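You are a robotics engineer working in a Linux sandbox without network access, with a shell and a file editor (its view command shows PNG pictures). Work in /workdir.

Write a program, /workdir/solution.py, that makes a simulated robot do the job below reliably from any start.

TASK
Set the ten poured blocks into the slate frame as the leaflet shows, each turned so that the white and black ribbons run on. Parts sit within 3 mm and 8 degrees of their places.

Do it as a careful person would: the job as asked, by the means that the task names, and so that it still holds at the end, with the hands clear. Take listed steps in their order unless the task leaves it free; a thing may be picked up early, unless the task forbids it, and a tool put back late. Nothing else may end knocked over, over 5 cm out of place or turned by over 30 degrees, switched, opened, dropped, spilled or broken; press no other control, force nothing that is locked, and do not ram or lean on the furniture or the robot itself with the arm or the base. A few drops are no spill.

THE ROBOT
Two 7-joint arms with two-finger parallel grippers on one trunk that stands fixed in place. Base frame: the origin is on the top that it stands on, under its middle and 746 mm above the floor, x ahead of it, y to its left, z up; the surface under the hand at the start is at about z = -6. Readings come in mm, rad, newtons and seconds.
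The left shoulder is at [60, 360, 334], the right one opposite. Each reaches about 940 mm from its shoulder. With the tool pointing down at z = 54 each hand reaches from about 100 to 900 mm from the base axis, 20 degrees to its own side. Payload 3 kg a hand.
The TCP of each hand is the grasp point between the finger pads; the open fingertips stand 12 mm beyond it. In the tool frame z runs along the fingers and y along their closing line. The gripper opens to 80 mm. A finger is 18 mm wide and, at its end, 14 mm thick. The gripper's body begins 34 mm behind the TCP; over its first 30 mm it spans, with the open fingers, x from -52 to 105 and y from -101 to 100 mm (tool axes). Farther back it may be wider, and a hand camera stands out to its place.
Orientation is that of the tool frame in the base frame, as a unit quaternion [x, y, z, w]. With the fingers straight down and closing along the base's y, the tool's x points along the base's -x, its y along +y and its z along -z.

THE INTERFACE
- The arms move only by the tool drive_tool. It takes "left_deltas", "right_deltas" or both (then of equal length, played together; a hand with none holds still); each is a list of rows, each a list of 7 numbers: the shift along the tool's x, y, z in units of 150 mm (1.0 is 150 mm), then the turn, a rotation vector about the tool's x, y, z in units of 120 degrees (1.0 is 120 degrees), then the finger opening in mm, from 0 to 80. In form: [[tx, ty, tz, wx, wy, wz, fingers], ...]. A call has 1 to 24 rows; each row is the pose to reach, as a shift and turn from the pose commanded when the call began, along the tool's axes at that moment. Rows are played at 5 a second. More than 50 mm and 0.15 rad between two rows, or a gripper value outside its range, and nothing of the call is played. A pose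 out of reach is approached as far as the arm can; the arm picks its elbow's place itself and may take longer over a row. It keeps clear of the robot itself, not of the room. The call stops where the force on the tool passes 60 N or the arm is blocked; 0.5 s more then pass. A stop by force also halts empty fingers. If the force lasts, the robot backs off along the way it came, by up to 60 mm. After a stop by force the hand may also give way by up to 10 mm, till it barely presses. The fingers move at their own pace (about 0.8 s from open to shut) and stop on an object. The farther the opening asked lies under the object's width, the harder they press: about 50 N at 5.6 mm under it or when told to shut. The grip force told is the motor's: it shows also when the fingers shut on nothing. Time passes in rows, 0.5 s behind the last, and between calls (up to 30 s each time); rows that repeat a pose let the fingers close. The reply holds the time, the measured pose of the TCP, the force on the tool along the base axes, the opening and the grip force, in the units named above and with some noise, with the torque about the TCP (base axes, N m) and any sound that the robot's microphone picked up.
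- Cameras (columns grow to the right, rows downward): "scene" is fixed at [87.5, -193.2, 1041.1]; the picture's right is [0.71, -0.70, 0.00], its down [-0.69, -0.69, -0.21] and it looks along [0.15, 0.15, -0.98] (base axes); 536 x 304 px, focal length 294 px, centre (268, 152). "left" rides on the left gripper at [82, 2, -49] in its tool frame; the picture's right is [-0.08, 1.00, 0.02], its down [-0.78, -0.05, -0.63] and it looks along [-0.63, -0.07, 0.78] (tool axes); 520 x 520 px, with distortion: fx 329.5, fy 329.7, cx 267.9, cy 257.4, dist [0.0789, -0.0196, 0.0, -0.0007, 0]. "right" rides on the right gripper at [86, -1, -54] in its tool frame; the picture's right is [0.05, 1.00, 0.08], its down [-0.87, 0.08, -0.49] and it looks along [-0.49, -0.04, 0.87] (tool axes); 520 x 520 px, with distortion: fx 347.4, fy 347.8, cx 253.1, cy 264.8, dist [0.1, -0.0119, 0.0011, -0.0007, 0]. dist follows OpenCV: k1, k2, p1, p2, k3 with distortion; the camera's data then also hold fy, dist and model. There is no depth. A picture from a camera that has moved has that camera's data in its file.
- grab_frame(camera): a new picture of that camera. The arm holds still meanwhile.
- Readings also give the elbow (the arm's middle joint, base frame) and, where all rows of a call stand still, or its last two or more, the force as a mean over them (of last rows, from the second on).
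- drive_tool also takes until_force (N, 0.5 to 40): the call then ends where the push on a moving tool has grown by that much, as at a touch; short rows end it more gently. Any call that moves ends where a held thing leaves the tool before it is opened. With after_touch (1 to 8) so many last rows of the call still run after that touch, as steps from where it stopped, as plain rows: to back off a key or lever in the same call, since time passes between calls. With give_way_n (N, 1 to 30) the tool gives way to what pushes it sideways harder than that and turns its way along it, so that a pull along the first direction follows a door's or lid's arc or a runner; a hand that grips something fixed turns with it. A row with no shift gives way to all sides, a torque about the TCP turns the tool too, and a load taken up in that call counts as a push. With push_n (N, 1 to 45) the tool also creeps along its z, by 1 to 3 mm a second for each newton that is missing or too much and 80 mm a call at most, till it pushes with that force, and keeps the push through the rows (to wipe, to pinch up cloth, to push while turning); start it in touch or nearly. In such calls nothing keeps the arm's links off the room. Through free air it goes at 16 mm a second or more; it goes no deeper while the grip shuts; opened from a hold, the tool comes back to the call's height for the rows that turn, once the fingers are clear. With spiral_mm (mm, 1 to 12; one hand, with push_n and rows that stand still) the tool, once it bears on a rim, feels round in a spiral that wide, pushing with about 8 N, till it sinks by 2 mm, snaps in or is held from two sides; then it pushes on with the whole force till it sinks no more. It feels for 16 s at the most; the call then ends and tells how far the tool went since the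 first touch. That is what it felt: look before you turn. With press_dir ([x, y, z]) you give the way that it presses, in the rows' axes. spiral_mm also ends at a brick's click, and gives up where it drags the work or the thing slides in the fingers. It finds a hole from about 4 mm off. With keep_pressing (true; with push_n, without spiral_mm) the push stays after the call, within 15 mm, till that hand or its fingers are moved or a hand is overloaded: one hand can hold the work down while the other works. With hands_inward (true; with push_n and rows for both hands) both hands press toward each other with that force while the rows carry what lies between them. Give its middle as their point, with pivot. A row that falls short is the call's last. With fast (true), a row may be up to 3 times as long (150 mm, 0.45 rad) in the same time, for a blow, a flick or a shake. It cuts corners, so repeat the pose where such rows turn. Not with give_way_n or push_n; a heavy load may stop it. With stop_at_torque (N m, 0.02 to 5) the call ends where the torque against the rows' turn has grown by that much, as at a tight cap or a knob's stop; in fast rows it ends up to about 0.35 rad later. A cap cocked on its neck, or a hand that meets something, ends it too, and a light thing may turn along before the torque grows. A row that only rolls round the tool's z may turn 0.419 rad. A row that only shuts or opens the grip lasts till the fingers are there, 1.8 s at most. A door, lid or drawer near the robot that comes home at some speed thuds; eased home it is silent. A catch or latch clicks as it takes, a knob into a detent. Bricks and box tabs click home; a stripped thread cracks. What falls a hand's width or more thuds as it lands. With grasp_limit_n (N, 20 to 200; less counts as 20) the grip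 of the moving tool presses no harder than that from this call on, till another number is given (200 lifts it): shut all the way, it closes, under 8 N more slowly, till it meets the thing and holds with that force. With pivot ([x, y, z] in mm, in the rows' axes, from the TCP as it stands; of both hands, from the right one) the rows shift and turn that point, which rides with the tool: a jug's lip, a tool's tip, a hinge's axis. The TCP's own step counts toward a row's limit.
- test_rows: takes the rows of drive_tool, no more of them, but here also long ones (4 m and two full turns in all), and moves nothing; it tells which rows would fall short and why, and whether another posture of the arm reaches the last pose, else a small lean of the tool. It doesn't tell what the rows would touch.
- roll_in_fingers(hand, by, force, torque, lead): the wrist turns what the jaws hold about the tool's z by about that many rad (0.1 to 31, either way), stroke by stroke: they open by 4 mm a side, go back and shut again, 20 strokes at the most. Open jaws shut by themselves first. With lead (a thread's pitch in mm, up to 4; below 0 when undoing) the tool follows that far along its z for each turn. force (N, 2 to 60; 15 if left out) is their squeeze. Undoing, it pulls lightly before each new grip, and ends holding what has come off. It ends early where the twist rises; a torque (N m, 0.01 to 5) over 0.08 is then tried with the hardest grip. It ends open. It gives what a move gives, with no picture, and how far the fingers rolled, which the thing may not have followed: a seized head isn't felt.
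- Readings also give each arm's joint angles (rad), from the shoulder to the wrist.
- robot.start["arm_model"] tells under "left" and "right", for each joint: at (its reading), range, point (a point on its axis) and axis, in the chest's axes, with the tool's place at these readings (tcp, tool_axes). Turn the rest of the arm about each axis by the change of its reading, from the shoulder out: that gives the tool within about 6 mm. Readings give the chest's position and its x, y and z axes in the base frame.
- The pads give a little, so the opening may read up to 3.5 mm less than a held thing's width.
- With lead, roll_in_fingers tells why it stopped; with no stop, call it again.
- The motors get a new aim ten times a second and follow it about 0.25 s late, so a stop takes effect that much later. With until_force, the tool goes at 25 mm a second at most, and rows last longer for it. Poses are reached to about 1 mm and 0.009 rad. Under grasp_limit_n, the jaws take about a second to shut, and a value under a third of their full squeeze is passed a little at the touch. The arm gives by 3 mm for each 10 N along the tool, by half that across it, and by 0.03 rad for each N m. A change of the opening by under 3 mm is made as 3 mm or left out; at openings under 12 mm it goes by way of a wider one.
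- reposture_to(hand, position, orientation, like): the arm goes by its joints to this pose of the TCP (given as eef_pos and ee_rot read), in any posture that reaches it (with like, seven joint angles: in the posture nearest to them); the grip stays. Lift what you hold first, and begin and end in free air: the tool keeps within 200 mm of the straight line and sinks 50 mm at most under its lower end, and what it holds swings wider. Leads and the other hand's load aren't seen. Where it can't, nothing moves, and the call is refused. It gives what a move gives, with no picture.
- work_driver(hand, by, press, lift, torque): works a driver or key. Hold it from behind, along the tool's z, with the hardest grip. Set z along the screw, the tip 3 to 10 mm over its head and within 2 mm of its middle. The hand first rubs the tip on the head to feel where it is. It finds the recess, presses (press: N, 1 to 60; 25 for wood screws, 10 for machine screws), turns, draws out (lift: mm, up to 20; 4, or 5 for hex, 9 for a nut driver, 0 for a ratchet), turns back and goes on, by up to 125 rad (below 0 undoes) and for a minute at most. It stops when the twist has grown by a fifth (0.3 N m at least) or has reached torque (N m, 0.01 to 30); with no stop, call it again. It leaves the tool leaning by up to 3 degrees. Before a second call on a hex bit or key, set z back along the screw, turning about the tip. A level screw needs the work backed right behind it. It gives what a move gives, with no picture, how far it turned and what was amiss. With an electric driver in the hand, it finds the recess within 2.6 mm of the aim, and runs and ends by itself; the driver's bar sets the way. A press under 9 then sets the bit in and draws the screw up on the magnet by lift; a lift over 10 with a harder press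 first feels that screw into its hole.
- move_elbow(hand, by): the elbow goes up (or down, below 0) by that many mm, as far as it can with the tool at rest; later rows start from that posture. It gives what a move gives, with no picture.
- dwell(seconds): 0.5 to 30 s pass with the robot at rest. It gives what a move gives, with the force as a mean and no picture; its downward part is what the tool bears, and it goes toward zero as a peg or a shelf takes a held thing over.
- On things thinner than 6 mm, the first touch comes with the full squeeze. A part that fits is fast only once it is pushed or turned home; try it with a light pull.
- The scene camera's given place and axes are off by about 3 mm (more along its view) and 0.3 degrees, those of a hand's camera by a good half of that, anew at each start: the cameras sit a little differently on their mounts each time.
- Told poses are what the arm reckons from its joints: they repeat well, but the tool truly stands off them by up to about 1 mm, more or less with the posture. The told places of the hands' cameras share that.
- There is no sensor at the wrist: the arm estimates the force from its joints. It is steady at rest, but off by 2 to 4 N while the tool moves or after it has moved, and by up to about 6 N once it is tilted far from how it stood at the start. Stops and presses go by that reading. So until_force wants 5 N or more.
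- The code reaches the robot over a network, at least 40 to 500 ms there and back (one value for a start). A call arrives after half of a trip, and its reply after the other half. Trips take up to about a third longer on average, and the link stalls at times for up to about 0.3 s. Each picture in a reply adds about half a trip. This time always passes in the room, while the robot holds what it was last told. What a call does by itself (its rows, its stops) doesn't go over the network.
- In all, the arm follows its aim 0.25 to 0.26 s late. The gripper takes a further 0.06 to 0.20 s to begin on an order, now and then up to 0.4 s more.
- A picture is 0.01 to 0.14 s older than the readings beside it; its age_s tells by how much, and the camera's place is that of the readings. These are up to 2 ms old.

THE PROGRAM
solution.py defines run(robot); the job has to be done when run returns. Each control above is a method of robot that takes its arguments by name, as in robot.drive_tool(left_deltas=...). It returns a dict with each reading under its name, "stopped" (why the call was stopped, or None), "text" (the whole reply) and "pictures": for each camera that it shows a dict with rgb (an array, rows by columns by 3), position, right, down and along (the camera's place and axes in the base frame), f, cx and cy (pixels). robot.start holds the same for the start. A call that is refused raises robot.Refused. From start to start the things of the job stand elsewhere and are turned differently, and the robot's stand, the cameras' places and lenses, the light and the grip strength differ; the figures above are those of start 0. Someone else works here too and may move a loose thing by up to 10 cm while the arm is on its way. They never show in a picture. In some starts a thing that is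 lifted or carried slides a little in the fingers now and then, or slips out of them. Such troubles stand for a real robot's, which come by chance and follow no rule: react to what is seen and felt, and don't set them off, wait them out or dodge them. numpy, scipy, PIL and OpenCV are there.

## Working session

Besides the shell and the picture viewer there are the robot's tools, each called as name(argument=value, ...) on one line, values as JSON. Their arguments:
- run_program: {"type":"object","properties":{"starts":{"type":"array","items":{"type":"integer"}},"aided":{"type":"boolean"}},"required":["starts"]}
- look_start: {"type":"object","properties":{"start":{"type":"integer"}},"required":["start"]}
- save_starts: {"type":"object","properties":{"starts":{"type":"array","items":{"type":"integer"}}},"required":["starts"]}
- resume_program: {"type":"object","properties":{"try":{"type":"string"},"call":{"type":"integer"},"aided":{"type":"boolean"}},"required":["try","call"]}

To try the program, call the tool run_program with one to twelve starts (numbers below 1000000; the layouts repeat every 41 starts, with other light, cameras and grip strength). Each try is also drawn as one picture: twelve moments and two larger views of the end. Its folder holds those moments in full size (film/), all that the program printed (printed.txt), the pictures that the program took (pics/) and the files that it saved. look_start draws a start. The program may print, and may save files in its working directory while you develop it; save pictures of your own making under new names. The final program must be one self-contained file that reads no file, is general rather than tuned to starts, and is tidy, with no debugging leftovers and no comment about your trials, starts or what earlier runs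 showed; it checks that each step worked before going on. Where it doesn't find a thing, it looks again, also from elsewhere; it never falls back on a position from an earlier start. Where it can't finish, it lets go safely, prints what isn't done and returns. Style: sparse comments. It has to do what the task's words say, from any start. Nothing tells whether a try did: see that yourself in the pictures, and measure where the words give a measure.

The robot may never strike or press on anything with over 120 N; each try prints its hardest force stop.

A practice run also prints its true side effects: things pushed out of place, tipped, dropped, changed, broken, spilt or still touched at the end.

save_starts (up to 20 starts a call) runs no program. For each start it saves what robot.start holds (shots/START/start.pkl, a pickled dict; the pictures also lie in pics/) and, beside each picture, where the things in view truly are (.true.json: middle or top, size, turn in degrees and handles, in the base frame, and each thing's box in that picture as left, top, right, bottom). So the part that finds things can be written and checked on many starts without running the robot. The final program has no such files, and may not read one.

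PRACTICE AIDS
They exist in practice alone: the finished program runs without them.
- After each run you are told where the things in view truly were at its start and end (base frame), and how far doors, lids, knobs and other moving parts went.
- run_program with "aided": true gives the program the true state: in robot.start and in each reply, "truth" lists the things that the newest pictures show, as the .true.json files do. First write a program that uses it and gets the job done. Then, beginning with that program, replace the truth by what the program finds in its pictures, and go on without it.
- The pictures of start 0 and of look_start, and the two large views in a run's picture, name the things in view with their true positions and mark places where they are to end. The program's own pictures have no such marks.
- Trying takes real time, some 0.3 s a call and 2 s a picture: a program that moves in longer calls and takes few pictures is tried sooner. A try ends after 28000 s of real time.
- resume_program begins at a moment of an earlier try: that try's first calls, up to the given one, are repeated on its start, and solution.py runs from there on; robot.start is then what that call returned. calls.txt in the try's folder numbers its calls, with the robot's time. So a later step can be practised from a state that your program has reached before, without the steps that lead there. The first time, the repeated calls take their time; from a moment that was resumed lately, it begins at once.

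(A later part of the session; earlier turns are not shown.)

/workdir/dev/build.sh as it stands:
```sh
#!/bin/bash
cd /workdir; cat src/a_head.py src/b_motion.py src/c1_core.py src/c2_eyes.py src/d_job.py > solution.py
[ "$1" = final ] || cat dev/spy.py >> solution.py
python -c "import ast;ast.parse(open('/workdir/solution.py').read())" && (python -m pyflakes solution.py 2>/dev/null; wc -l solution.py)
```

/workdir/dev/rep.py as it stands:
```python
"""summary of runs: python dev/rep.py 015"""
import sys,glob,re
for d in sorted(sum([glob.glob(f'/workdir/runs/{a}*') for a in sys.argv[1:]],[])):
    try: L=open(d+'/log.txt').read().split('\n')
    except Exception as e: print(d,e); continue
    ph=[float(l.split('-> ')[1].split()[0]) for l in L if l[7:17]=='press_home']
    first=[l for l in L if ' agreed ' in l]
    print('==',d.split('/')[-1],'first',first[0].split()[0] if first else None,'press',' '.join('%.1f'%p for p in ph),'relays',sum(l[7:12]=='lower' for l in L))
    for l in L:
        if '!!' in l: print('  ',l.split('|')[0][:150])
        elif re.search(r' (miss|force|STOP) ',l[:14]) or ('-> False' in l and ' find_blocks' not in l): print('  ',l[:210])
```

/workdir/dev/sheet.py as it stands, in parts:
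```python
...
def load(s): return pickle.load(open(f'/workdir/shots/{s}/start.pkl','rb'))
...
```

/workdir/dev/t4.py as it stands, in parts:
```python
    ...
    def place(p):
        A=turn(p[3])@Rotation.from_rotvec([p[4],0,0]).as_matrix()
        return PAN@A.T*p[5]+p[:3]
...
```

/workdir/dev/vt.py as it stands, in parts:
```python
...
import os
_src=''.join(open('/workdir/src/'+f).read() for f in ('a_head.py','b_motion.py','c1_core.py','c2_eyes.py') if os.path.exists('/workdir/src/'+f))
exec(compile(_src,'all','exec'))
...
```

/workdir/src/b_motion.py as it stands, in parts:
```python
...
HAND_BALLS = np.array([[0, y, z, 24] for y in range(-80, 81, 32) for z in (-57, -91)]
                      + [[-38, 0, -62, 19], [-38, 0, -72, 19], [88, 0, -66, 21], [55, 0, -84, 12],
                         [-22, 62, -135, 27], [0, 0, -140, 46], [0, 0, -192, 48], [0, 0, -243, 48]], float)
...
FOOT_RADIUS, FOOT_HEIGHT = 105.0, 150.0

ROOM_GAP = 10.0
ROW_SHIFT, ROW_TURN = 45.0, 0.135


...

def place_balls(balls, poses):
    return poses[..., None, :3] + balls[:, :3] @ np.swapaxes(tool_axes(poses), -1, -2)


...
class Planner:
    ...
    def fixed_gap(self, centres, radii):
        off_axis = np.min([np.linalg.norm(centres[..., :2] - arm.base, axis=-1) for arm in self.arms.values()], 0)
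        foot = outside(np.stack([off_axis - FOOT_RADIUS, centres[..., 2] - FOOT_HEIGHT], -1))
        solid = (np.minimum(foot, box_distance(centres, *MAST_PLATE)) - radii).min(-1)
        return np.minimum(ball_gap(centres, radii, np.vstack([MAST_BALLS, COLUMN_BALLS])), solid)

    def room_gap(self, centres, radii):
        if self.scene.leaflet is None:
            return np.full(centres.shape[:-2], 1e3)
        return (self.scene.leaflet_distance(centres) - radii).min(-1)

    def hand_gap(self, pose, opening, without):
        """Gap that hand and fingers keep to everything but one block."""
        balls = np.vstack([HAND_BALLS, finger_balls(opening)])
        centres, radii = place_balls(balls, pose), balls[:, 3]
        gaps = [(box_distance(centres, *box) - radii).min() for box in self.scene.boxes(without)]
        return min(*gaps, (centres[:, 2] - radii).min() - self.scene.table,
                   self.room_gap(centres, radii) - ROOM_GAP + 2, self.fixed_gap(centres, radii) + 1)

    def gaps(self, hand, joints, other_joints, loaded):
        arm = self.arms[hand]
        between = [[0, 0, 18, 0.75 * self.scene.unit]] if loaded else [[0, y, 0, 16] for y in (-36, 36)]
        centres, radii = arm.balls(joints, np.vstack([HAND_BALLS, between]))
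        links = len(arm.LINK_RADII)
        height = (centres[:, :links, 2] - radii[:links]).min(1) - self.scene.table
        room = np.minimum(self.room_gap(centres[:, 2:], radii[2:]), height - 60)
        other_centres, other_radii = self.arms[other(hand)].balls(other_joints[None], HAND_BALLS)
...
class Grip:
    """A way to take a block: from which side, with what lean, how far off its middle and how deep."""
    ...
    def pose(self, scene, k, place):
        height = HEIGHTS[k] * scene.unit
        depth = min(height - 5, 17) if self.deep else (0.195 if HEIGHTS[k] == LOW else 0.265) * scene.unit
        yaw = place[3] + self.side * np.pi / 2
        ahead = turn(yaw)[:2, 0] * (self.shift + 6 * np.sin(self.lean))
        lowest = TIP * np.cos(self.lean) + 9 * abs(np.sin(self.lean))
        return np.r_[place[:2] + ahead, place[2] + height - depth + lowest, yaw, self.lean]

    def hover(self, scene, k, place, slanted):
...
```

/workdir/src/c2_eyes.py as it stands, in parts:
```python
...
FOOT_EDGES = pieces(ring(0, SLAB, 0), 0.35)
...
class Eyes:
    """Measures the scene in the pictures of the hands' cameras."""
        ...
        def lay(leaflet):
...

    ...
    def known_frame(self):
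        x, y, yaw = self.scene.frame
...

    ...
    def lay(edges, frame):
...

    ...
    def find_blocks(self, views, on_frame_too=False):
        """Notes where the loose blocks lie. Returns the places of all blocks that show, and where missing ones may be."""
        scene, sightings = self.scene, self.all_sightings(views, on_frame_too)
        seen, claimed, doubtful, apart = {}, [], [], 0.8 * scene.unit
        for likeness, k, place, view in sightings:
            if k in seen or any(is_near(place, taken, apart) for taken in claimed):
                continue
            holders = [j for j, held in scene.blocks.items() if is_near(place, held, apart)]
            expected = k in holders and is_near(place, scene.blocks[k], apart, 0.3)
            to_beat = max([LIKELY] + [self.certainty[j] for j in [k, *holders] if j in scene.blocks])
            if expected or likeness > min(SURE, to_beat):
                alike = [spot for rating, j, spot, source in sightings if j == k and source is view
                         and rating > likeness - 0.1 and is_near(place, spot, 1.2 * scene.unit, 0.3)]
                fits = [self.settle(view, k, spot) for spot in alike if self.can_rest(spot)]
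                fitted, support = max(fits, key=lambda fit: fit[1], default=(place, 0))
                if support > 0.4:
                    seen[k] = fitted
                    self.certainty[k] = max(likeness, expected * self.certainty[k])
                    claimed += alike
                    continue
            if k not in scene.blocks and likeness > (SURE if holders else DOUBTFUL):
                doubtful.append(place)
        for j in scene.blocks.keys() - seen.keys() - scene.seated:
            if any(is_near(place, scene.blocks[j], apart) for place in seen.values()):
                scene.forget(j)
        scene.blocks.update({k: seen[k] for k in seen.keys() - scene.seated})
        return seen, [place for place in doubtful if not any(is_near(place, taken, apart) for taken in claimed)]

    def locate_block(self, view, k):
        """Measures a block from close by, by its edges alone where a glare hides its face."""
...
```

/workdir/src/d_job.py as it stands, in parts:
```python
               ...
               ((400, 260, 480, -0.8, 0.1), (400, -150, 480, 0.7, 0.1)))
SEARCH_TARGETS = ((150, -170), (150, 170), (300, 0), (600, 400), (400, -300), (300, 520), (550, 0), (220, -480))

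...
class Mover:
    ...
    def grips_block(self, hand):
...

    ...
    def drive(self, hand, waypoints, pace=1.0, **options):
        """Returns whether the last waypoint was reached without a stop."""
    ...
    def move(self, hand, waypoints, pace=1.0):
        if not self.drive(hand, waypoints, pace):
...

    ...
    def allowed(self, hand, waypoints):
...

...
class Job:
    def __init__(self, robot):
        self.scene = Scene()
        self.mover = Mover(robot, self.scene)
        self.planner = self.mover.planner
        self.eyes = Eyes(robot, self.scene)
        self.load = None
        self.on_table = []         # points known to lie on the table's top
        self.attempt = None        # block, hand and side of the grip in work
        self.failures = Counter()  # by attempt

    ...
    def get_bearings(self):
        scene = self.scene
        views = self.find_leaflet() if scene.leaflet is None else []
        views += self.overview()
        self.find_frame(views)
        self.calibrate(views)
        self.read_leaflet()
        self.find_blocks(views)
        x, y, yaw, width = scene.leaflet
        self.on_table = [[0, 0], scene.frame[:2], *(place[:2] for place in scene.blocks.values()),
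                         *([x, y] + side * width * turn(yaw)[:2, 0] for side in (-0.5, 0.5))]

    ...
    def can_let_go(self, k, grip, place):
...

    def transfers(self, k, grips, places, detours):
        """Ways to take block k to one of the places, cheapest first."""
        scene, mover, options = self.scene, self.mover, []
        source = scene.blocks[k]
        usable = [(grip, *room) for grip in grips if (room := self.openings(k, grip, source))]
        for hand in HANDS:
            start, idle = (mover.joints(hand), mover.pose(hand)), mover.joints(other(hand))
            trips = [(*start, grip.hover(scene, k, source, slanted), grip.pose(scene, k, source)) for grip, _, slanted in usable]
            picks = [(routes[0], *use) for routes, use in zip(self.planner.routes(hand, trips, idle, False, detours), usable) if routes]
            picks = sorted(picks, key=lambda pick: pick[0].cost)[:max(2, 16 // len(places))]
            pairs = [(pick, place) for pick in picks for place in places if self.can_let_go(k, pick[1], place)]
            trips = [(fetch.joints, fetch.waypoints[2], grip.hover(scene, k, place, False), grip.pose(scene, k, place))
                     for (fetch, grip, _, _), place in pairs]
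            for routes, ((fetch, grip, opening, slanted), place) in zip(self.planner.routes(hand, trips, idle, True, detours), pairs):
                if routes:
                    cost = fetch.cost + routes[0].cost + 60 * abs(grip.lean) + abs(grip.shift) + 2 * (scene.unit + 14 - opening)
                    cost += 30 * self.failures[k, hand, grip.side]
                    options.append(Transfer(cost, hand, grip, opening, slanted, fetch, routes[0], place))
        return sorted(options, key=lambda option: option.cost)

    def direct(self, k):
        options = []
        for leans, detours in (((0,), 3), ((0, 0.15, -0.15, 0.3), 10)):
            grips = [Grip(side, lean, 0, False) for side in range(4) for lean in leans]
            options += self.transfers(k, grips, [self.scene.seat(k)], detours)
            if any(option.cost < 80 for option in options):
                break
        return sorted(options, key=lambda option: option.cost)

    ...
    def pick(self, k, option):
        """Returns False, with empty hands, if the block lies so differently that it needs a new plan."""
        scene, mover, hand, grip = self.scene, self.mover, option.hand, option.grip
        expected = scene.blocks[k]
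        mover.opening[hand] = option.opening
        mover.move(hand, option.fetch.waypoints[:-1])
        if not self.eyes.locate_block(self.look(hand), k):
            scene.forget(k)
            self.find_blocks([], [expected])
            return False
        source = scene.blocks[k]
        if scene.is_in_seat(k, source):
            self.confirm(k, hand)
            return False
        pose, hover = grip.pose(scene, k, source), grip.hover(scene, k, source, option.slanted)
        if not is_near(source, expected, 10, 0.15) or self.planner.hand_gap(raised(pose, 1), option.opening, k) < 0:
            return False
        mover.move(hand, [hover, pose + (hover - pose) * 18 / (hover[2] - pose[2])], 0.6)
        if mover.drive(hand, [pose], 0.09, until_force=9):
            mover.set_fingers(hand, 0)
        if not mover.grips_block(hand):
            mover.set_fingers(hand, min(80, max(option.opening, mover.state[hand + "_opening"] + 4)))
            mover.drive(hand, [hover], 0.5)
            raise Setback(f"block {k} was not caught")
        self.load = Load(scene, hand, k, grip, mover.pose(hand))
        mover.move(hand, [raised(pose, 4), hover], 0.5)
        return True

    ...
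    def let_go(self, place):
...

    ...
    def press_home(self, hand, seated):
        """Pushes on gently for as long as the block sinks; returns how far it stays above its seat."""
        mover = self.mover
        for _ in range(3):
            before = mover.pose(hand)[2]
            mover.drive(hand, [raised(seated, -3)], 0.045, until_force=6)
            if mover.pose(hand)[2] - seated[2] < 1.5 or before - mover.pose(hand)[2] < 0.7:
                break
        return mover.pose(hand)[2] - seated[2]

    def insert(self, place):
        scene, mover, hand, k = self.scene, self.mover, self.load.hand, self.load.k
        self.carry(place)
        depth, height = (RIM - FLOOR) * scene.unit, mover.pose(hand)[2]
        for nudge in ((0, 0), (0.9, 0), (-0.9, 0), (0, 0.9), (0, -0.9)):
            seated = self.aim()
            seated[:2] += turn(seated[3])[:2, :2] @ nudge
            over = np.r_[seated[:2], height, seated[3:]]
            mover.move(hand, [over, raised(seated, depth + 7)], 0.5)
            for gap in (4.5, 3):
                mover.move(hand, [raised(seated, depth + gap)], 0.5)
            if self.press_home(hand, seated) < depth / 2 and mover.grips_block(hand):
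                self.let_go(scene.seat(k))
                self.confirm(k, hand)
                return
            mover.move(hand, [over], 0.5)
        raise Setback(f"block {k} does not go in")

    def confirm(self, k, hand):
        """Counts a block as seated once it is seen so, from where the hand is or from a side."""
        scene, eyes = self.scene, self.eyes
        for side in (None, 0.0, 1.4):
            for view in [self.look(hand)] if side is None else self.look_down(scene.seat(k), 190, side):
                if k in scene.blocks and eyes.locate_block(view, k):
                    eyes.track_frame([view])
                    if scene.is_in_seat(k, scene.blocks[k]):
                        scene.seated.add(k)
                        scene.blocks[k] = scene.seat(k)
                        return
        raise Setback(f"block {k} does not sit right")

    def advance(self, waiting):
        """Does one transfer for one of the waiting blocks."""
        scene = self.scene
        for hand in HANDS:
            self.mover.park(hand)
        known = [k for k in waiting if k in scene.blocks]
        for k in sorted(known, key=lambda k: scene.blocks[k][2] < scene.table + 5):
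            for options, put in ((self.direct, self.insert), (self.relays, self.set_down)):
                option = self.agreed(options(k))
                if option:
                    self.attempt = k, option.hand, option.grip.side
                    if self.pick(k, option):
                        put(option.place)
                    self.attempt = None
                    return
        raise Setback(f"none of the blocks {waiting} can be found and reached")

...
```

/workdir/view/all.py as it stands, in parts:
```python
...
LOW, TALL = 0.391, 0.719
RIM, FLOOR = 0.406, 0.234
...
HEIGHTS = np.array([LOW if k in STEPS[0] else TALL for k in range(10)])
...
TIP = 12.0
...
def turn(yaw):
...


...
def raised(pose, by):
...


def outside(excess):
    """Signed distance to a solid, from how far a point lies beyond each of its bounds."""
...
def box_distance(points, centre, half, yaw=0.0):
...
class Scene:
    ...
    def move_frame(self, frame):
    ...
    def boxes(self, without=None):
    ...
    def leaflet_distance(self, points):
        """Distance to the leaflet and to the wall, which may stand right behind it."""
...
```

```bash
cd /workdir; python - <<'E'
def sub(path, old, new):
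    s=open(path).read(); assert s.count(old)==1,(path,old,s.count(old)); open(path,'w').write(s.replace(old,new))
B,D,C='src/b_motion.py','src/d_job.py','src/c2_eyes.py'
sub(B,'ROOM_GAP = 10.0\n','ROOM_GAP = 10.0\nTIP_GAP = 3.0  # the fingertips never touch the frame\n')
sub(B,'''        gaps = [(box_distance(centres, *box) - radii).min() for box in self.scene.boxes(without)]
        return min(*gaps, (centres[:, 2] - radii).min() - self.scene.table,
                   self.room_gap(centres, radii) - ROOM_GAP + 2, self.fixed_gap(centres, radii) + 1)
''','''        gaps = [(box_distance(centres, *box) - radii).min() for box in self.scene.boxes(without)]
        return min(*gaps, gaps[-1] - TIP_GAP / 2, (centres[:, 2] - radii).min() - self.scene.table,
                   self.room_gap(centres, radii) - ROOM_GAP + 2, self.fixed_gap(centres, radii) + 1)

    def way_out(self, place, margin):
        """The level shift that brings a block out from under an arm's foot, which overhangs the table."""
        base = min((arm.base for arm in self.arms.values()), key=lambda base: np.linalg.norm(place[:2] - base))
        away = place[:2] - base
        distance = outside(np.abs(away @ turn(place[3])[:2, :2]) - self.scene.unit / 2)
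        return np.r_[away / np.linalg.norm(away) * max(0, FOOT_RADIUS + margin - distance), 0, 0, 0]
''')
sub(B,'''(0.195 if HEIGHTS[k] == LOW else 0.265) * scene.unit
''','''(0.175 if HEIGHTS[k] == LOW else 0.25) * scene.unit
''')
sub(B,'''        lowest = TIP * np.cos(self.lean) + 9 * abs(np.sin(self.lean))
        return np.r_[place[:2] + ahead, place[2] + height - depth + lowest, yaw, self.lean]
''','''        return np.r_[place[:2] + ahead, place[2] + height - depth + tip_depth(self.lean), yaw, self.lean]
''')
sub(B,'''def place_balls(''','''def tip_depth(lean):
    """How far the fingertips' lowest corner lies under the TCP."""
    return TIP * np.cos(lean) + 9 * abs(np.sin(lean))


def place_balls(''')
sub(D,'''            trips = [(fetch.joints, fetch.waypoints[2], grip.hover''','''            trips = [(fetch.joints, fetch.waypoints[2], grip.hover''')
sub(D,'''        options = []
        for leans, detours in (((0,), 3), ((0, 0.15, -0.15, 0.3), 10)):
            grips = [Grip(side, lean, 0, False) for side in range(4) for lean in leans]
            options += self.transfers(k, grips, [self.scene.seat(k)], detours)
''','''        options = []
        for leans, detours in (((0,), 3), (SEATING_LEANS, 10)):
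            options += self.transfers(k, self.seating_grips(k, leans), [self.scene.seat(k)], detours)
''')
sub(D,'''    def direct(self, k):
''','''    def seating_grips(self, k, leans=SEATING_LEANS):
        seat = self.scene.seat(k)
        grips = [Grip(side, lean, 0, False) for side in range(4) for lean in leans]
        return [] if self.planner.way_out(seat, 0).any() else [grip for grip in grips if self.can_let_go(k, grip, seat)]

    def direct(self, k):
''')
sub(D,'''SEARCH_TARGETS =''','''SEATING_LEANS = (0, 0.15, -0.15, 0.3, -0.3)
LONGEST_SLIDE = 42.0
SEARCH_TARGETS =''')
sub(D,'''        mover.move(hand, [raised(pose, 4), hover], 0.5)
''','''        out = self.planner.way_out(source, 4)
        mover.move(hand, [raised(pose, 3), raised(pose, 5) + out, hover + out], 0.5)
''')
sub(D,'''        """Pushes on gently for as long as the block sinks; returns how far it stays above its seat."""
        mover = self.mover
        for _ in range(3):
            before = mover.pose(hand)[2]
            mover.drive(hand, [raised(seated, -3)], 0.045, until_force=6)
            if mover.pose(hand)[2] - seated[2] < 1.5 or before - mover.pose(hand)[2] < 0.7:
                break
        return mover.pose(hand)[2] - seated[2]
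''','''        """Pushes on gently for as long as the block sinks; returns how far it stays above its seat."""
        scene, mover = self.scene, self.mover
        beside = RIM if HEIGHTS[self.load.k] == LOW else FLOOR + LOW
        goal = raised(seated, max(-1.5, scene.table + beside * scene.unit + TIP_GAP + tip_depth(seated[4]) - seated[2]))
        for _ in range(3):
            before = mover.pose(hand)[2]
            mover.drive(hand, [goal], 0.045, until_force=6)
            if mover.pose(hand)[2] - max(goal[2], seated[2]) < 1.5 or before - mover.pose(hand)[2] < 0.7:
                break
        return mover.pose(hand)[2] - seated[2]

    def slide_frame(self, hand):
        """Draws the frame out by the held block where an arm's foot bars some of its pockets."""
        scene, mover, planner = self.scene, self.mover, self.planner
        shift = max((planner.way_out(scene.seat(k), 24) for k in range(10)), key=np.linalg.norm)
        length = min(np.linalg.norm(shift), LONGEST_SLIDE - np.linalg.norm(scene.frame[:2] - self.frame_start))
        if length < 6:
            return
        start = mover.pose(hand)
        shift *= length / np.linalg.norm(shift)
        slab = Eyes.lay(FOOT_EDGES[:, 0], self.eyes.known_frame()) + shift[:3]
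        if scene.leaflet_distance(slab).min() > ROOM_GAP and mover.allowed(hand, [start + shift]) \\
                and planner.room_gap(place_balls(HAND_BALLS, start + shift), HAND_BALLS[:, 3]) > ROOM_GAP:
            mover.drive(hand, [start + shift], 0.09, until_force=25)
            scene.move_frame(scene.frame + np.append((mover.pose(hand) - start)[:2], 0))
''')
sub(D,'''mover.grips_block(hand):
                self.let_go(scene.seat(k))''','''mover.grips_block(hand):
                self.slide_frame(hand)
                self.let_go(scene.seat(k))''')
sub(D,'''        self.on_table = []         #''','''        self.frame_start = None
        self.on_table = []         #''')
sub(D,'''        x, y, yaw, width = scene.leaflet
        self.on_table =''','''        x, y, yaw, width = scene.leaflet
        self.frame_start = scene.frame[:2]
        self.on_table =''')
sub(D,'''        known = [k for k in waiting if k in scene.blocks]
''','''        known = [k for k in waiting if k in scene.blocks and self.seating_grips(k)]
''')
sub(D,'''                if k in scene.blocks and eyes.locate_block(view, k):
''','''                scene.blocks[k] = scene.seat(k)
                if eyes.locate_block(view, k):
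''')
sub(C,'''                fitted, support = max(fits, key=lambda fit: fit[1], default=(place, 0))
''','''                level = scene.blocks[k][2] if expected else np.inf
                fitted, support = max(fits, key=lambda fit: fit[1] + 0.1 * (abs(fit[0][2] - level) < 3), default=(place, 0))
''')
E
dev/build.sh; cd dev; python plan2.py 34 14 8 24
```

```text
1658 solution.py
34: 8:NONE 7:68 4:66/0.3 3:126/-0.15 0:35 9:NONE 6:62 5:85/0.3 2:43/0.3 1:35 38s
14: 8:37/0.3 7:65/0.3 4:36 3:37 0:75 9:45 6:41/0.3 5:40/0.3 2:26 1:58/0.15 5s
8: 8:42 7:34 4:73 0:47 9:65/-0.3 6:40/-0.15 1:81/0.3 3s
24: 8:43 7:227/-0.3 4:52/0.3 3:67 0:77 9:75/-0.15 6:47 5:42 2:34 1:57 2s
```

```bash
cd /workdir; cat > dev/sub.py <<'E'
B,D,C,A,K=('/workdir/src/'+n for n in ('b_motion.py','d_job.py','c2_eyes.py','a_head.py','c1_core.py'))
def sub(path, old, new):
    s=open(path).read(); assert s.count(old)==1,(path,old,s.count(old)); open(path,'w').write(s.replace(old,new))
E
cd dev; python - <<'E'
from sub import *
sub(D,"        self.frame_start = None\n","        self.slid = 0.0            # how far the frame has been drawn\n")
sub(D,"        self.frame_start = scene.frame[:2]\n","")
sub(D,"LONGEST_SLIDE - np.linalg.norm(scene.frame[:2] - self.frame_start))","LONGEST_SLIDE - self.slid)")
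sub(D,'''            scene.move_frame(scene.frame + np.append((mover.pose(hand) - start)[:2], 0))
''','''            moved = (mover.pose(hand) - start)[:2]
            self.slid += np.linalg.norm(moved)
            scene.move_frame(scene.frame + np.append(moved, 0))
''')
E
./build.sh
```

```text
1659 solution.py
```

run_program(starts=[34,10,24,8,26,32], aided=true)

```text
start 34: the program ran to its end; ended at 1263 s after 778 calls; force stops 0; side effects: none; picture: runs/020_start34/film.png
truly, at the start (base frame, mm): slate frame middle [278.0, 330.0, 5.0], turned -178.0 degrees; low purple block middle [481.0, 110.0, 4.0], turned 54.0 degrees; tall purple block middle [419.0, 497.0, 12.0], turned 157.0 degrees; tall blue block middle [454.0, 600.0, 12.0], turned -175.0 degrees; low blue block middle [255.0, 472.0, 4.0], turned 24.0 degrees; low green block middle [263.0, 590.0, 4.0], turned 113.0 degrees; tall green block middle [168.0, -115.0, 12.0], turned 11.0 degrees; tall yellow block middle [104.0, 102.0, 12.0], turned -84.0 degrees; low yellow block middle [400.0, 61.0, 4.0], turned 177.0 degrees; low red block middle [151.0, 555.0, 4.0], turned 39.0 degrees; tall red block middle [365.0, 183.0, 12.0], turned -136.0 degrees; leaflet middle [632.0, 343.0, 118.0], turned -88.0 degrees
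truly, at the end (base frame, mm): slate frame middle [316.0, 326.0, 5.0], turned -178.0 degrees; low purple block middle [424.0, 297.0, 15.0], turned -178.0 degrees; tall purple block middle [419.0, 497.0, 12.0], turned 157.0 degrees; tall blue block middle [454.0, 600.0, 12.0], turned -175.0 degrees; low blue block middle [370.0, 348.0, 15.0], turned -178.0 degrees; low green block middle [317.0, 293.0, 15.0], turned -178.0 degrees; tall green block middle [168.0, -115.0, 12.0], turned 11.0 degrees; tall yellow block middle [104.0, 102.0, 12.0], turned -84.0 degrees; low yellow block middle [286.0, 205.0, 4.0], turned -175.0 degrees; low red block middle [210.0, 289.0, 15.0], turned -178.0 degrees; tall red block middle [365.0, 183.0, 12.0], turned -136.0 degrees
Setback: the right hand fell short: stopped in row 8 (right hand): the held thing left the tool; the commanded pose is now the measured one
Setback: the left hand fell short: out of reach
Setback: the left hand fell short: out of reach
Setback: the left hand fell short: out of reach
Setback: the left hand fell short: out of reach
Setback: the left hand fell short: out of reach
Setback: the left hand fell short: out of reach
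Setback: the left hand fell short: out of reach
Setback: none of the blocks [7] can be found and reached
Setback: none of the blocks [7] can be found and reached
Setback: none of the blocks [7] can be found and reached
Setback: none of the blocks [7] can be found and reached
Setback: none of the blocks [7] can be found and reached
Setback: none of the blocks [7] can be found and reached
Setback: none of the blocks [7] can be found and reached
Not done: these blocks are not set: tall purple, tall blue, tall green, tall yellow, low yellow, tall red
t 1262 cpu 74 pics 177

start 10: the program ran to its end; ended at 1477 s after 991 calls; force stops 0; side effects: none; picture: runs/020_start10/film.png
truly, at the start (base frame, mm): slate frame middle [339.0, 66.0, 5.0], turned -87.0 degrees; low purple block middle [444.0, -146.0, 4.0], turned 101.0 degrees; tall purple block middle [448.0, 301.0, 12.0], turned 90.0 degrees; tall blue block middle [311.0, 455.0, 12.0], turned -99.0 degrees; low blue block middle [468.0, 140.0, 4.0], turned 48.0 degrees; low green block middle [135.0, 255.0, 4.0], turned 168.0 degrees; tall green block middle [202.0, -25.0, 12.0], turned -31.0 degrees; tall yellow block middle [190.0, 86.0, 12.0], turned 127.0 degrees; low yellow block middle [234.0, -292.0, 4.0], turned 72.0 degrees; low red block middle [353.0, 334.0, 4.0], turned 16.0 degrees; tall red block middle [228.0, -161.0, 12.0], turned 1.0 degrees; leaflet middle [624.0, 79.0, 134.0], turned -87.0 degrees
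truly, at the end (base frame, mm): slate frame middle [339.0, 66.0, 5.0], turned -87.0 degrees; low purple block middle [370.0, 184.0, 16.0], turned -88.0 degrees; tall purple block middle [312.0, 182.0, 24.0], turned -87.0 degrees; tall blue block middle [372.0, 126.0, 24.0], turned -87.0 degrees; low blue block middle [314.0, 123.0, 16.0], turned -88.0 degrees; low green block middle [376.0, 67.0, 16.0], turned -88.0 degrees; tall green block middle [199.0, -14.0, 19.0], turned -82.0 degrees; tall yellow block middle [379.0, 10.0, 24.0], turned -87.0 degrees; low yellow block middle [320.0, 7.0, 16.0], turned -87.0 degrees; low red block middle [382.0, -49.0, 16.0], turned -87.0 degrees; tall red block middle [323.0, -52.0, 24.0], turned -87.0 degrees
Setback: the right hand fell short: stopped in row 8 (right hand): the held thing left the tool; the commanded pose is now the measured one
Setback: none of the blocks [5] can be found and reached
Setback: none of the blocks [5] can be found and reached
Setback: none of the blocks [5] can be found and reached
Setback: none of the blocks [5] can be found and reached
Setback: none of the blocks [5] can be found and reached
Setback: none of the blocks [5] can be found and reached
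Setback: none of the blocks [5] can be found and reached
Setback: none of the blocks [5] can be found and reached
Setback: none of the blocks [5] can be found and reached
Setback: none of the blocks [5] can be found and reached
Setback: none of the blocks [5] can be found and reached
Setback: none of the blocks [5] can be found and reached
Setback: none of the blocks [5] can be found and reached
Setback: none of the blocks [5] can be found and reached
Not done: these blocks are not set: tall green
t 1477 cpu 73 pics 254

start 24: the program ran to its end; ended at 366 s after 246 calls; force stops 0; side effects: none; picture: runs/020_start24/film.png
truly, at the start (base frame, mm): slate frame middle [238.0, -71.0, 6.0], turned 177.0 degrees; low purple block middle [325.0, 64.0, 6.0], turned 134.0 degrees; tall purple block middle [438.0, 153.0, 13.0], turned 171.0 degrees; tall blue block middle [292.0, -207.0, 13.0], turned -48.0 degrees; low blue block middle [495.0, 227.0, 6.0], turned 146.0 degrees; low green block middle [180.0, 173.0, 6.0], turned 123.0 degrees; tall green block middle [199.0, -190.0, 13.0], turned -51.0 degrees; tall yellow block middle [321.0, -378.0, 13.0], turned 33.0 degrees; low yellow block middle [184.0, -273.0, 6.0], turned 88.0 degrees; low red block middle [347.0, -266.0, 6.0], turned -132.0 degrees; tall red block middle [277.0, 310.0, 13.0], turned -162.0 degrees; leaflet middle [599.0, -158.0, 126.0], turned -93.0 degrees
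truly, at the end (base frame, mm): slate frame middle [239.0, -71.0, 6.0], turned 177.0 degrees; low purple block middle [340.0, -108.0, 16.0], turned 178.0 degrees; tall purple block middle [341.0, -56.0, 23.0], turned 177.0 degrees; tall blue block middle [288.0, -106.0, 23.0], turned 177.0 degrees; low blue block middle [291.0, -55.0, 16.0], turned 177.0 degrees; low green block middle [237.0, -103.0, 16.0], turned 177.0 degrees; tall green block middle [240.0, -52.0, 23.0], turned 177.0 degrees; tall yellow block middle [186.0, -101.0, 23.0], turned 177.0 degrees; low yellow block middle [188.0, -50.0, 16.0], turned 178.0 degrees; low red block middle [135.0, -98.0, 16.0], turned 177.0 degrees; tall red block middle [137.0, -47.0, 23.0], turned 178.0 degrees
All ten blocks sit in the frame as the leaflet shows.
t 366 cpu 19 pics 45

start 8: the program ran to its end; ended at 387 s after 269 calls; force stops 0; side effects: none; picture: runs/020_start8/film.png
truly, at the start (base frame, mm): slate frame middle [345.0, 241.0, 2.0], turned -42.0 degrees; low purple block middle [133.0, 160.0, 2.0], turned -125.0 degrees; tall purple block middle [574.0, 518.0, 9.0], turned -16.0 degrees; low green block middle [361.0, 507.0, 2.0], turned 70.0 degrees; tall yellow block middle [518.0, 311.0, 9.0], turned 61.0 degrees; low yellow block middle [539.0, 436.0, 2.0], turned -27.0 degrees; low red block middle [412.0, 334.0, 2.0], turned -53.0 degrees; tall red block middle [95.0, 77.0, 9.0], turned -41.0 degrees; leaflet middle [613.0, 121.0, 129.0], turned -132.0 degrees
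truly, at the end (base frame, mm): slate frame middle [345.0, 240.0, 2.0], turned -43.0 degrees; low purple block middle [291.0, 335.0, 13.0], turned -43.0 degrees; tall purple block middle [256.0, 297.0, 20.0], turned -42.0 degrees; tall blue block middle [330.0, 299.0, 20.0], turned -43.0 degrees; low blue block middle [294.0, 261.0, 13.0], turned -43.0 degrees; low green block middle [368.0, 265.0, 13.0], turned -43.0 degrees; tall green block middle [332.0, 226.0, 20.0], turned -42.0 degrees; tall yellow block middle [406.0, 229.0, 20.0], turned -42.0 degrees; low yellow block middle [370.0, 191.0, 13.0], turned -43.0 degrees; low red block middle [444.0, 193.0, 13.0], turned -42.0 degrees; tall red block middle [408.0, 155.0, 20.0], turned -43.0 degrees
All ten blocks sit in the frame as the leaflet shows.
t 387 cpu 26 pics 47

start 26: the program ran to its end; ended at 368 s after 257 calls; force stops 0; side effects: none; picture: runs/020_start26/film.png
truly, at the start (base frame, mm): slate frame middle [320.0, 47.0, 3.0], turned -86.0 degrees; low purple block middle [158.0, 128.0, 3.0], turned -85.0 degrees; tall purple block middle [61.0, 212.0, 10.0], turned -68.0 degrees; tall blue block middle [189.0, -123.0, 10.0], turned -81.0 degrees; low blue block middle [139.0, -26.0, 3.0], turned 129.0 degrees; low green block middle [295.0, -399.0, 3.0], turned -53.0 degrees; tall green block middle [453.0, 252.0, 10.0], turned -180.0 degrees; tall yellow block middle [322.0, -309.0, 10.0], turned 156.0 degrees; low yellow block middle [292.0, 278.0, 3.0], turned -145.0 degrees; low red block middle [436.0, -61.0, 3.0], turned -35.0 degrees; tall red block middle [73.0, -195.0, 10.0], turned -87.0 degrees; leaflet middle [588.0, -30.0, 125.0], turned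 -92.0 degrees
truly, at the end (base frame, mm): slate frame middle [320.0, 47.0, 3.0], turned -86.0 degrees; low purple block middle [344.0, 149.0, 13.0], turned -86.0 degrees; tall purple block middle [295.0, 145.0, 20.0], turned -86.0 degrees; tall blue block middle [348.0, 99.0, 20.0], turned -86.0 degrees; low blue block middle [299.0, 96.0, 13.0], turned -86.0 degrees; low green block middle [351.0, 50.0, 13.0], turned -87.0 degrees; tall green block middle [302.0, 46.0, 20.0], turned -87.0 degrees; tall yellow block middle [354.0, 0.0, 20.0], turned -86.0 degrees; low yellow block middle [304.0, -3.0, 13.0], turned -86.0 degrees; low red block middle [357.0, -50.0, 13.0], turned -86.0 degrees; tall red block middle [308.0, -53.0, 20.0], turned -86.0 degrees
All ten blocks sit in the frame as the leaflet shows.
t 368 cpu 24 pics 49

start 32: the program ran to its end; ended at 439 s after 274 calls; force stops 0; side effects: none; picture: runs/020_start32/film.png
truly, at the start (base frame, mm): slate frame middle [397.0, 63.0, 8.0], turned 74.0 degrees; low purple block middle [235.0, -28.0, 7.0], turned -154.0 degrees; tall purple block middle [360.0, 271.0, 15.0], turned 82.0 degrees; tall blue block middle [246.0, -295.0, 15.0], turned -83.0 degrees; low blue block middle [470.0, 346.0, 7.0], turned -73.0 degrees; low green block middle [161.0, 174.0, 7.0], turned -87.0 degrees; tall green block middle [298.0, 331.0, 15.0], turned 164.0 degrees; tall yellow block middle [149.0, -239.0, 15.0], turned 156.0 degrees; low yellow block middle [463.0, -290.0, 7.0], turned -57.0 degrees; low red block middle [250.0, 69.0, 7.0], turned 82.0 degrees; tall red block middle [425.0, -176.0, 15.0], turned -157.0 degrees; leaflet middle [667.0, 12.0, 141.0], turned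 -87.0 degrees
truly, at the end (base frame, mm): slate frame middle [397.0, 63.0, 8.0], turned 74.0 degrees; low purple block middle [330.0, -37.0, 19.0], turned 74.0 degrees; tall purple block middle [387.0, -53.0, 27.0], turned 74.0 degrees; tall blue block middle [347.0, 17.0, 27.0], turned 74.0 degrees; low blue block middle [401.0, 1.0, 19.0], turned 73.0 degrees; low green block middle [362.0, 73.0, 19.0], turned 74.0 degrees; tall green block middle [418.0, 57.0, 27.0], turned 74.0 degrees; tall yellow block middle [379.0, 127.0, 27.0], turned 74.0 degrees; low yellow block middle [433.0, 112.0, 19.0], turned 74.0 degrees; low red block middle [394.0, 182.0, 19.0], turned 74.0 degrees; tall red block middle [449.0, 166.0, 27.0], turned 74.0 degrees
All ten blocks sit in the frame as the leaflet shows.
t 439 cpu 19 pics 50
```

```bash
cd /workdir; python dev/rep.py 020 | cut -c1-200 | awk '!/none of the blocks/' | head -60
```

```text
== 020_start10 first 60.6 press 1.3 0.4 1.9 1.4 1.7 1.8 0.7 1.2 0.5 relays 1
    385.1 STOP 223 drive_tool drive<drive<move<carry stopped in row 8 (right hand): the held thing left the tool; the commanded pose is now the measured one []
    387.5 force right move carry stopped in row 8 (right hand): the held thing left the tool; the commanded pose is now the measured one [292.6   46.2   87.6   -1.32  -0.  ] [0.3, -0.3, 0.0] [-0.79 -0
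    387.5 !! work the right hand fell short: stopped in row 8 (right hand): the held thing left the tool; the commanded pose is now the measured one 
    425.4 miss right drive move [ 342.13 -462.96  522.04   -0.35    0.45] [ 1.47 -0.54 -4.64 -0.01  0.34] [-0.36 -0.47  0.    2.02  0.    2.04 -0.01] [-0.7, -0.6, -0.7]
    426.6 miss right drive move [ 342.13 -462.96  522.04   -0.35    0.45] [ 1.47 -0.54 -4.64 -0.01  0.34] [-0.36 -0.47  0.    2.02  0.01  2.04 -0.01] [-0.6, -0.8, -0.6]
    451.1 miss left drive move [531.19  32.05 355.67  -0.23   0.3 ] [-0.99 -0.25 -4.17 -0.03  0.23] [0.45 0.25 0.14 1.65 0.07 1.53 0.35] [1.0, -0.1, -0.1]
    452.3 miss left drive move [531.19  32.05 355.67  -0.23   0.3 ] [-0.99 -0.25 -4.17 -0.03  0.11] [0.45 0.25 0.14 1.66 0.07 1.52 0.35] [1.2, 0.0, 0.0]
    549.7 miss right drive move [ 342.13 -462.96  522.04   -0.35    0.45] [ 2.77 -1.24 -5.64  0.02  0.29] [-0.35 -0.46 -0.    2.02  0.01  2.04 -0.01] [0.6, 0.1, -1.5]
    551.0 miss right drive move [ 342.13 -462.96  522.04   -0.35    0.45] [ 2.97 -1.24 -5.74  0.2   0.23] [-0.35 -0.46  0.    2.02  0.01  2.04 -0.01] [0.6, 0.5, -0.9]
    600.4 miss right drive move [ 342.13 -462.96  522.04   -0.35    0.45] [ 0.07 -1.24 -4.54  0.09  0.12] [-0.36 -0.47  0.    2.03  0.    2.04 -0.01] [-0.6, -0.2, -1.3]
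    601.6 miss right drive move [ 342.13 -462.96  522.04   -0.35    0.45] [ 0.07 -1.34 -4.64  0.09  0.12] [-0.36 -0.47  0.    2.03  0.01  2.04 -0.01] [-0.7, -0.2, -1.2]
    659.0 miss right drive move [ 342.13 -462.96  522.04   -0.35    0.45] [-2.63 -1.74 -3.24 -0.14 -0.11] [-0.46 -0.48  0.07  2.03  0.02  2.04 -0.05] [0.0, -0.8, -1.1]
    660.2 miss right drive move [ 342.13 -462.96  522.04   -0.35    0.45] [-2.53 -1.64 -3.14 -0.14 -0.11] [-0.46 -0.48  0.07  2.03  0.02  2.04 -0.05] [-0.1, -0.6, -1.1]
    732.5 miss right drive move [175.85 154.94 364.75   1.     0.3 ] [-4.15 -1.44  0.35  0.19  0.43] [ 0.21  0.23  1.2   1.83 -0.09  1.52  0.45] [-0.1, 0.3, 0.2]
   1064.0 miss right drive move [ 342.13 -462.96  522.04   -0.35    0.45] [-1.73 -1.34 -4.44 -0.4   0.04] [-0.34 -0.48 -0.01  2.03  0.    2.04  0.  ] [0.7, 0.8, -0.5]
   1065.2 miss right drive move [ 342.13 -462.96  522.04   -0.35    0.45] [-1.73 -1.54 -4.54 -0.27  0.02] [-0.34 -0.48 -0.01  2.03  0.    2.04  0.  ] [0.9, 0.5, -0.4]
   1325.0 miss left drive move [531.19  32.05 356.18  -0.23   0.3 ] [ 2.91  0.95 -2.68  0.25  0.3 ] [0.45 0.26 0.14 1.64 0.07 1.54 0.35] [1.2, 2.1, 0.8]
   1326.2 miss left drive move [531.19  32.05 356.18  -0.23   0.3 ] [ 2.91  0.95 -2.78  0.37  0.18] [0.45 0.26 0.14 1.64 0.07 1.53 0.35] [1.2, 1.8, 1.2]
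   1396.5 miss right drive move [ 342.13 -462.96  522.04   -0.35    0.45] [ 0.87 -1.44 -5.84 -0.04  0.24] [-0.37 -0.47  0.01  2.03  0.01  2.04 -0.01] [0.1, -1.0, -0.7]
   1397.7 miss right drive move [ 342.13 -462.96  522.04   -0.35    0.45] [ 0.87 -1.54 -5.74  0.09  0.12] [-0.36 -0.47  0.01  2.03  0.01  2.04 -0.01] [0.1, -0.8, -0.4]
== 020_start24 first 53.2 press 1.2 1.0 0.4 1.5 1.1 0.6 1.2 0.3 0.2 0.5 relays 0
    304.6 miss left drive move [ 292.19 -207.09   82.58   -0.84    0.  ] [-3.79 -1.61  1.12 -0.15  0.56] [ 0.82  0.6   0.37  1.96 -0.34  0.65  0.57] [-2.7, 1.3, 0.5]
== 020_start26 first 52.9 press 2.1 3.0 1.6 2.0 2.6 0.9 1.0 1.0 0.6 0.9 relays 0
== 020_start32 first 52.3 press 2.8 0.5 0.7 1.5 1.7 0.7 1.2 7.9 1.4 1.1 7.1 0.6 relays 0
    129.7 locate_block [v19 4] -> False S[0.16 0.16] [160.6  174.01  -2.95  -1.57]err[ 43.6  -30.99  -0.4   -3.88] tilt0
    132.2 pick [4 T(41 right [2, 0, 0, False] 63 False)] -> False  
    312.8 track_frame [[v36]] -> False S[] [396.18  62.72  73.73  -2.91  48.87] err[-0.82 -0.28 -0.28]
== 020_start34 first 61.1 press 2.4 0.7 1.5 relays 3
     76.5 STOP 46 drive_tool drive<drive<move<carry stopped in row 8 (right hand): the held thing left the tool; the commanded pose is now the measured one []
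     79.2 force right move carry stopped in row 8 (right hand): the held thing left the tool; the commanded pose is now the measured one [252.9  299.7   72.5   -3.12   0.  ] [-1.6, -2.6, 0.7] [ 0.94  
     79.2 !! work the right hand fell short: stopped in row 8 (right hand): the held thing left the tool; the commanded pose is now the measured one 
    185.1 miss left drive move [280.39 295.53  43.8    0.04   0.29] [ 0.91  0.67 13.2  -0.15  0.13] [ 1.65 -0.21 -1.61  3.03 -0.45  0.43  0.55] [2.3, 0.4, -0.8]
    186.4 miss left drive move [280.39 295.53  43.8    0.04   0.29] [ 1.01  0.47 13.4  -0.15  0.13] [ 1.65 -0.21 -1.61  3.03 -0.45  0.44  0.55] [2.5, 0.3, -0.1]
    187.4 miss left drive move [280.39 295.53  43.8    0.04   0.29] [ 1.01  0.47 13.4  -0.15  0.13] [ 1.65 -0.21 -1.61  3.03 -0.45  0.44  0.55] [2.4, 0.3, -0.2]
    187.4 !! work the left hand fell short: out of reach 
    270.4 miss left drive move [256.58 471.35  36.69   3.56  -0.3 ] [ 0.22 -0.15 18.01 -0.19  0.34] [ 0.93 -0.13 -1.59  3.03 -0.45  0.44 -2.92] [0.8, -1.7, -1.4]
    271.8 miss left drive move [256.58 471.35  36.69   3.56  -0.3 ] [ 0.62 -0.35 18.21 -0.19  0.34] [ 0.93 -0.13 -1.58  3.03 -0.45  0.44 -2.92] [0.9, -1.6, -1.3]
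    272.8 miss left drive move [256.58 471.35  36.69   3.56  -0.3 ] [ 0.62 -0.35 18.21 -0.19  0.34] [ 0.93 -0.13 -1.58  3.03 -0.45  0.44 -2.92] [1.0, -1.7, -1.4]
    272.8 !! pick the left hand fell short: out of reach 
    351.1 miss left drive move [256.49 471.24  36.58   3.56  -0.3 ] [ 0.61 -0.24 28.62  0.36  0.04] [ 0.72 -0.25 -1.45  3.02 -0.65  0.55 -2.77] [2.6, -0.7, -0.8]
    352.4 miss left drive move [256.49 471.24  36.58   3.56  -0.3 ] [ 0.71 -0.24 28.62  0.36  0.04] [ 0.72 -0.25 -1.45  3.02 -0.65  0.55 -2.77] [2.6, -0.7, -0.8]
    352.4 miss left drive move [256.49 471.24  36.58   3.56  -0.3 ] [ 0.71 -0.24 28.62  0.36  0.04] [ 0.72 -0.25 -1.45  3.02 -0.65  0.55 -2.77] [2.6, -0.7, -0.8]
    352.4 !! pick the left hand fell short: out of reach 
    429.0 miss left drive move [256.5  472.16  36.44   0.42   0.3 ] [ 0.7   0.14 16.56 -0.17 -0.02] [ 1.03 -0.08 -1.64  3.03 -0.33  0.42  0.14] [1.4, -1.1, -2.0]
    430.3 miss left drive move [256.5  472.16  36.44   0.42   0.3 ] [-0.1   1.14 16.86 -0.17 -0.02] [ 1.02 -0.08 -1.64  3.03 -0.33  0.42  0.14] [1.3, -1.2, -1.4]
    431.5 miss left drive move [256.5  472.16  36.44   0.42   0.3 ] [-0.3   0.54 11.86 -0.17 -0.02] [ 1.36 -0.07 -1.97  3.03 -0.32  0.4   0.14] [0.8, 0.4, 0.8]
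    431.5 !! pick the left hand fell short: out of reach 
    504.9 miss left drive move [256.6  471.3   36.62   3.56  -0.3 ] [-1.    0.1  18.38  0.05  0.02] [ 0.93 -0.13 -1.59  3.03 -0.47  0.45 -2.9 ] [1.1, -0.2, 1.2]
    506.2 miss left drive move [256.6  471.3   36.62   3.56  -0.3 ] [-1.    0.1  18.38  0.05  0.02] [ 0.93 -0.13 -1.59  3.03 -0.47  0.45 -2.9 ] [1.1, -0.3, 1.2]
    507.4 miss left drive move [256.6  471.3   36.62   3.56  -0.3 ] [-0.7   0.3  14.48  0.16  0.03] [ 1.12 -0.09 -1.75  3.03 -0.37  0.41 -2.97] [1.6, -1.1, 0.3]
    507.4 !! pick the left hand fell short: out of reach 
    585.7 miss left drive move [256.45 471.34  36.61   3.56  -0.3 ] [-0.15  0.46 15.29  0.   -0.04] [ 1.1  -0.07 -1.7   3.03 -0.33  0.41 -3.  ] [0.6, -1.7, 0.0]
    587.0 miss left drive move [256.45 471.34  36.61   3.56  -0.3 ] [-0.25  0.26 15.09  0.   -0.04] [ 1.1  -0.07 -1.71  3.03 -0.33  0.41 -3.  ] [0.7, -1.8, -0.1]
    588.3 miss left drive move [256.45 471.34  36.61   3.56  -0.3 ] [ 0.35 -0.04 11.09 -0.02  0.06] [ 1.34 -0.09 -1.96  3.03 -0.35  0.4  -2.99] [1.5, -1.3, 0.6]
    588.3 !! pick the left hand fell short: out of reach 
    664.2 miss left drive move [256.57 471.26  36.77   3.56  -0.3 ] [ 0.13 -0.06 29.63  0.42  0.34] [ 0.7  -0.26 -1.42  3.02 -0.67  0.56 -2.76] [1.0, -0.7, -0.2]
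    665.6 miss left drive move [256.57 471.26  36.77   3.56  -0.3 ] [ 0.03 -0.06 29.63  0.42  0.34] [ 0.69 -0.26 -1.42  3.02 -0.67  0.56 -2.76] [1.0, -0.7, -0.2]
    665.6 miss left drive move [256.57 471.26  36.77   3.56  -0.3 ] [ 0.03 -0.06 29.63  0.42  0.34] [ 0.69 -0.26 -1.42  3.02 -0.67  0.56 -2.76] [1.0, -0.7, -0.2]
    665.6 !! pick the left hand fell short: out of reach 
```

```bash
cd /workdir; grep -E " (agreed|pick|lower|confirm|free_hands|press_home|locate_load|!!) " runs/020_start34/log.txt | cut -c1-150 | head -60; python - <<'E'
import pickle
s=pickle.load(open('/workdir/shots/34/start.pkl','rb')); print(s['arm_model']['left']['range'])
E
```

```text
  61.1 agreed  -> T(69 right [0, 0, 0, False] 60 False)  
  76.5 pick [7 T(69 right [0, 0, 0, False] 60 False)] -> True  
  79.2 !! work the right hand fell short: stopped in row 8 (right hand): the held thing left the tool; the commanded pose is now the measured one | t:
  80.4 free_hands [] -> [[252.7  299.6   72.3   -3.12   0.  ]]  
 164.2 agreed  -> T(90 left [2, 0.3, 0, False] 60 False)  
 178.2 pick [4 T(90 left [2, 0.3, 0, False] 60 False)] -> True  
 183.1 locate_load [v25 L(4 [-3.17  0.53 14.13] [-0.    0.75  0.03])] -> True S[0.63 0.63 0.62 0.63] err[-0.29  0.32  0.07  0.33] tilt0
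 187.4 !! work the left hand fell short: out of reach | t: 187.4 ; left_eef_pos: [281.4, 296.0, 57.2] ; left_ee_rot: [-0.02, 0.989, 0.0, -0.144] ; lef
 200.5 lower [[280.7  295.9   -5.27  -3.1 ]] -> None  
 200.5 free_hands [] -> []  
 259.8 agreed  -> None  
 259.8 agreed  -> None  
 259.8 agreed  -> T(110 left [2, -0.3, 0, False] 60 False)  
 272.8 !! pick the left hand fell short: out of reach | t: 272.8 ; left_eef_pos: [257.2, 471.0, 54.9] ; left_ee_rot: [0.968, 0.203, -0.143, 0.032] ; l
 274.5 free_hands [] -> []  
 339.5 agreed  -> None  
 339.5 agreed  -> None  
 339.5 agreed  -> T(138 left [2, -0.3, 0, False] 60 False)  
 352.4 !! pick the left hand fell short: out of reach | t: 352.4 ; left_eef_pos: [257.2, 471.0, 65.2] ; left_ee_rot: [0.966, 0.21, -0.146, 0.03] ; lef
 353.8 free_hands [] -> []  
 420.3 agreed  -> None  
 420.3 agreed  -> None  
 420.3 agreed  -> T(160 left [0, 0.3, 0, False] 60 False)  
 431.5 !! pick the left hand fell short: out of reach | t: 431.5 ; left_eef_pos: [256.2, 472.7, 48.3] ; left_ee_rot: [-0.206, 0.967, -0.031, -0.146] ;
 433.5 free_hands [] -> []  
 492.8 agreed  -> None  
 492.8 agreed  -> None  
 492.8 agreed  -> T(170 left [2, -0.3, 0, False] 60 False)  
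 507.4 !! pick the left hand fell short: out of reach | t: 507.4 ; left_eef_pos: [255.9, 471.6, 51.1] ; left_ee_rot: [0.967, 0.208, -0.146, 0.031] ; l
 509.9 free_hands [] -> []  
 573.4 agreed  -> None  
 573.4 agreed  -> None  
 573.4 agreed  -> T(197 left [2, -0.3, 0, False] 60 False)  
 588.3 !! pick the left hand fell short: out of reach | t: 588.3 ; left_eef_pos: [256.8, 471.3, 47.7] ; left_ee_rot: [0.967, 0.206, -0.145, 0.034] ; l
 590.2 free_hands [] -> []  
 653.3 agreed  -> None  
 653.3 agreed  -> None  
 653.3 agreed  -> T(233 left [2, -0.3, 0, False] 60 False)  
 665.6 !! pick the left hand fell short: out of reach | t: 665.6 ; left_eef_pos: [256.6, 471.2, 66.4] ; left_ee_rot: [0.966, 0.211, -0.144, 0.027] ; l
 665.6 free_hands [] -> []  
 729.0 agreed  -> None  
 729.0 agreed  -> None  
 729.0 agreed  -> None  
 729.0 agreed  -> T(94 left [0, 0.7, 0, True] 60 False)  
 746.0 pick [3 T(94 left [0, 0.7, 0, True] 60 False)] -> True  
 748.9 locate_load [v103 L(3 [-5.45  1.13 11.62] [ 0.29  0.58 -0.31])] -> True S[0.68 0.69 0.70 0.69] err[ 0.56  0.9  -1.2   0.85] tilt0
 757.4 lower [[280.   120.    -3.8    6.33]] -> None  
 760.0 agreed  -> None  
 760.0 agreed  -> None  
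 760.0 agreed  -> T(42 right [1, 0, 0, False] 60 False)  
 774.7 pick [3 T(42 right [1, 0, 0, False] 60 False)] -> True  
 781.6 locate_load [v105 L(3 [ 0.59 -0.66 11.59] [ 0.21 -0.15  0.4 ])] -> True S[0.67 0.67 0.67 0.67] err[-0.18  0.16  0.71 -0.14] tilt0
 787.4 press_home [right [331.66 351.75  26.87  -1.52   0.  ]] -> 2.43  [-0.36  0.25  2.43 -0.   -0.  ][-0.9, -2.4, 2.4]
 794.4 confirm [3 right] -> None  
 807.1 agreed  -> None  
 807.1 agreed  -> T(78 left [0, 0.85, 0, True] 60 False)  
 820.9 pick [8 T(78 left [0, 0.85, 0, True] 60 False)] -> True  
 825.5 locate_load [v108 L(8 [-7.11  0.88 11.78] [-0.65  0.38  0.38])] -> True S[0.72 0.73 0.74 0.75] err[ 0.72  0.27 -2.22 -0.18] tilt1
 833.9 lower [[260.   120.    -4.65   6.33]] -> None  
 836.1 agreed  -> T(62 right [0, 0, 0, False] 60 False)  
[[-2.86234, 2.86234], [-1.72788, 1.72788], [-2.86234, 2.86234], [0.10472, 3.03687], [-2.86234, 2.86234], [-0.57596, 3.12414], [-3.64774, 2.07694]]
```

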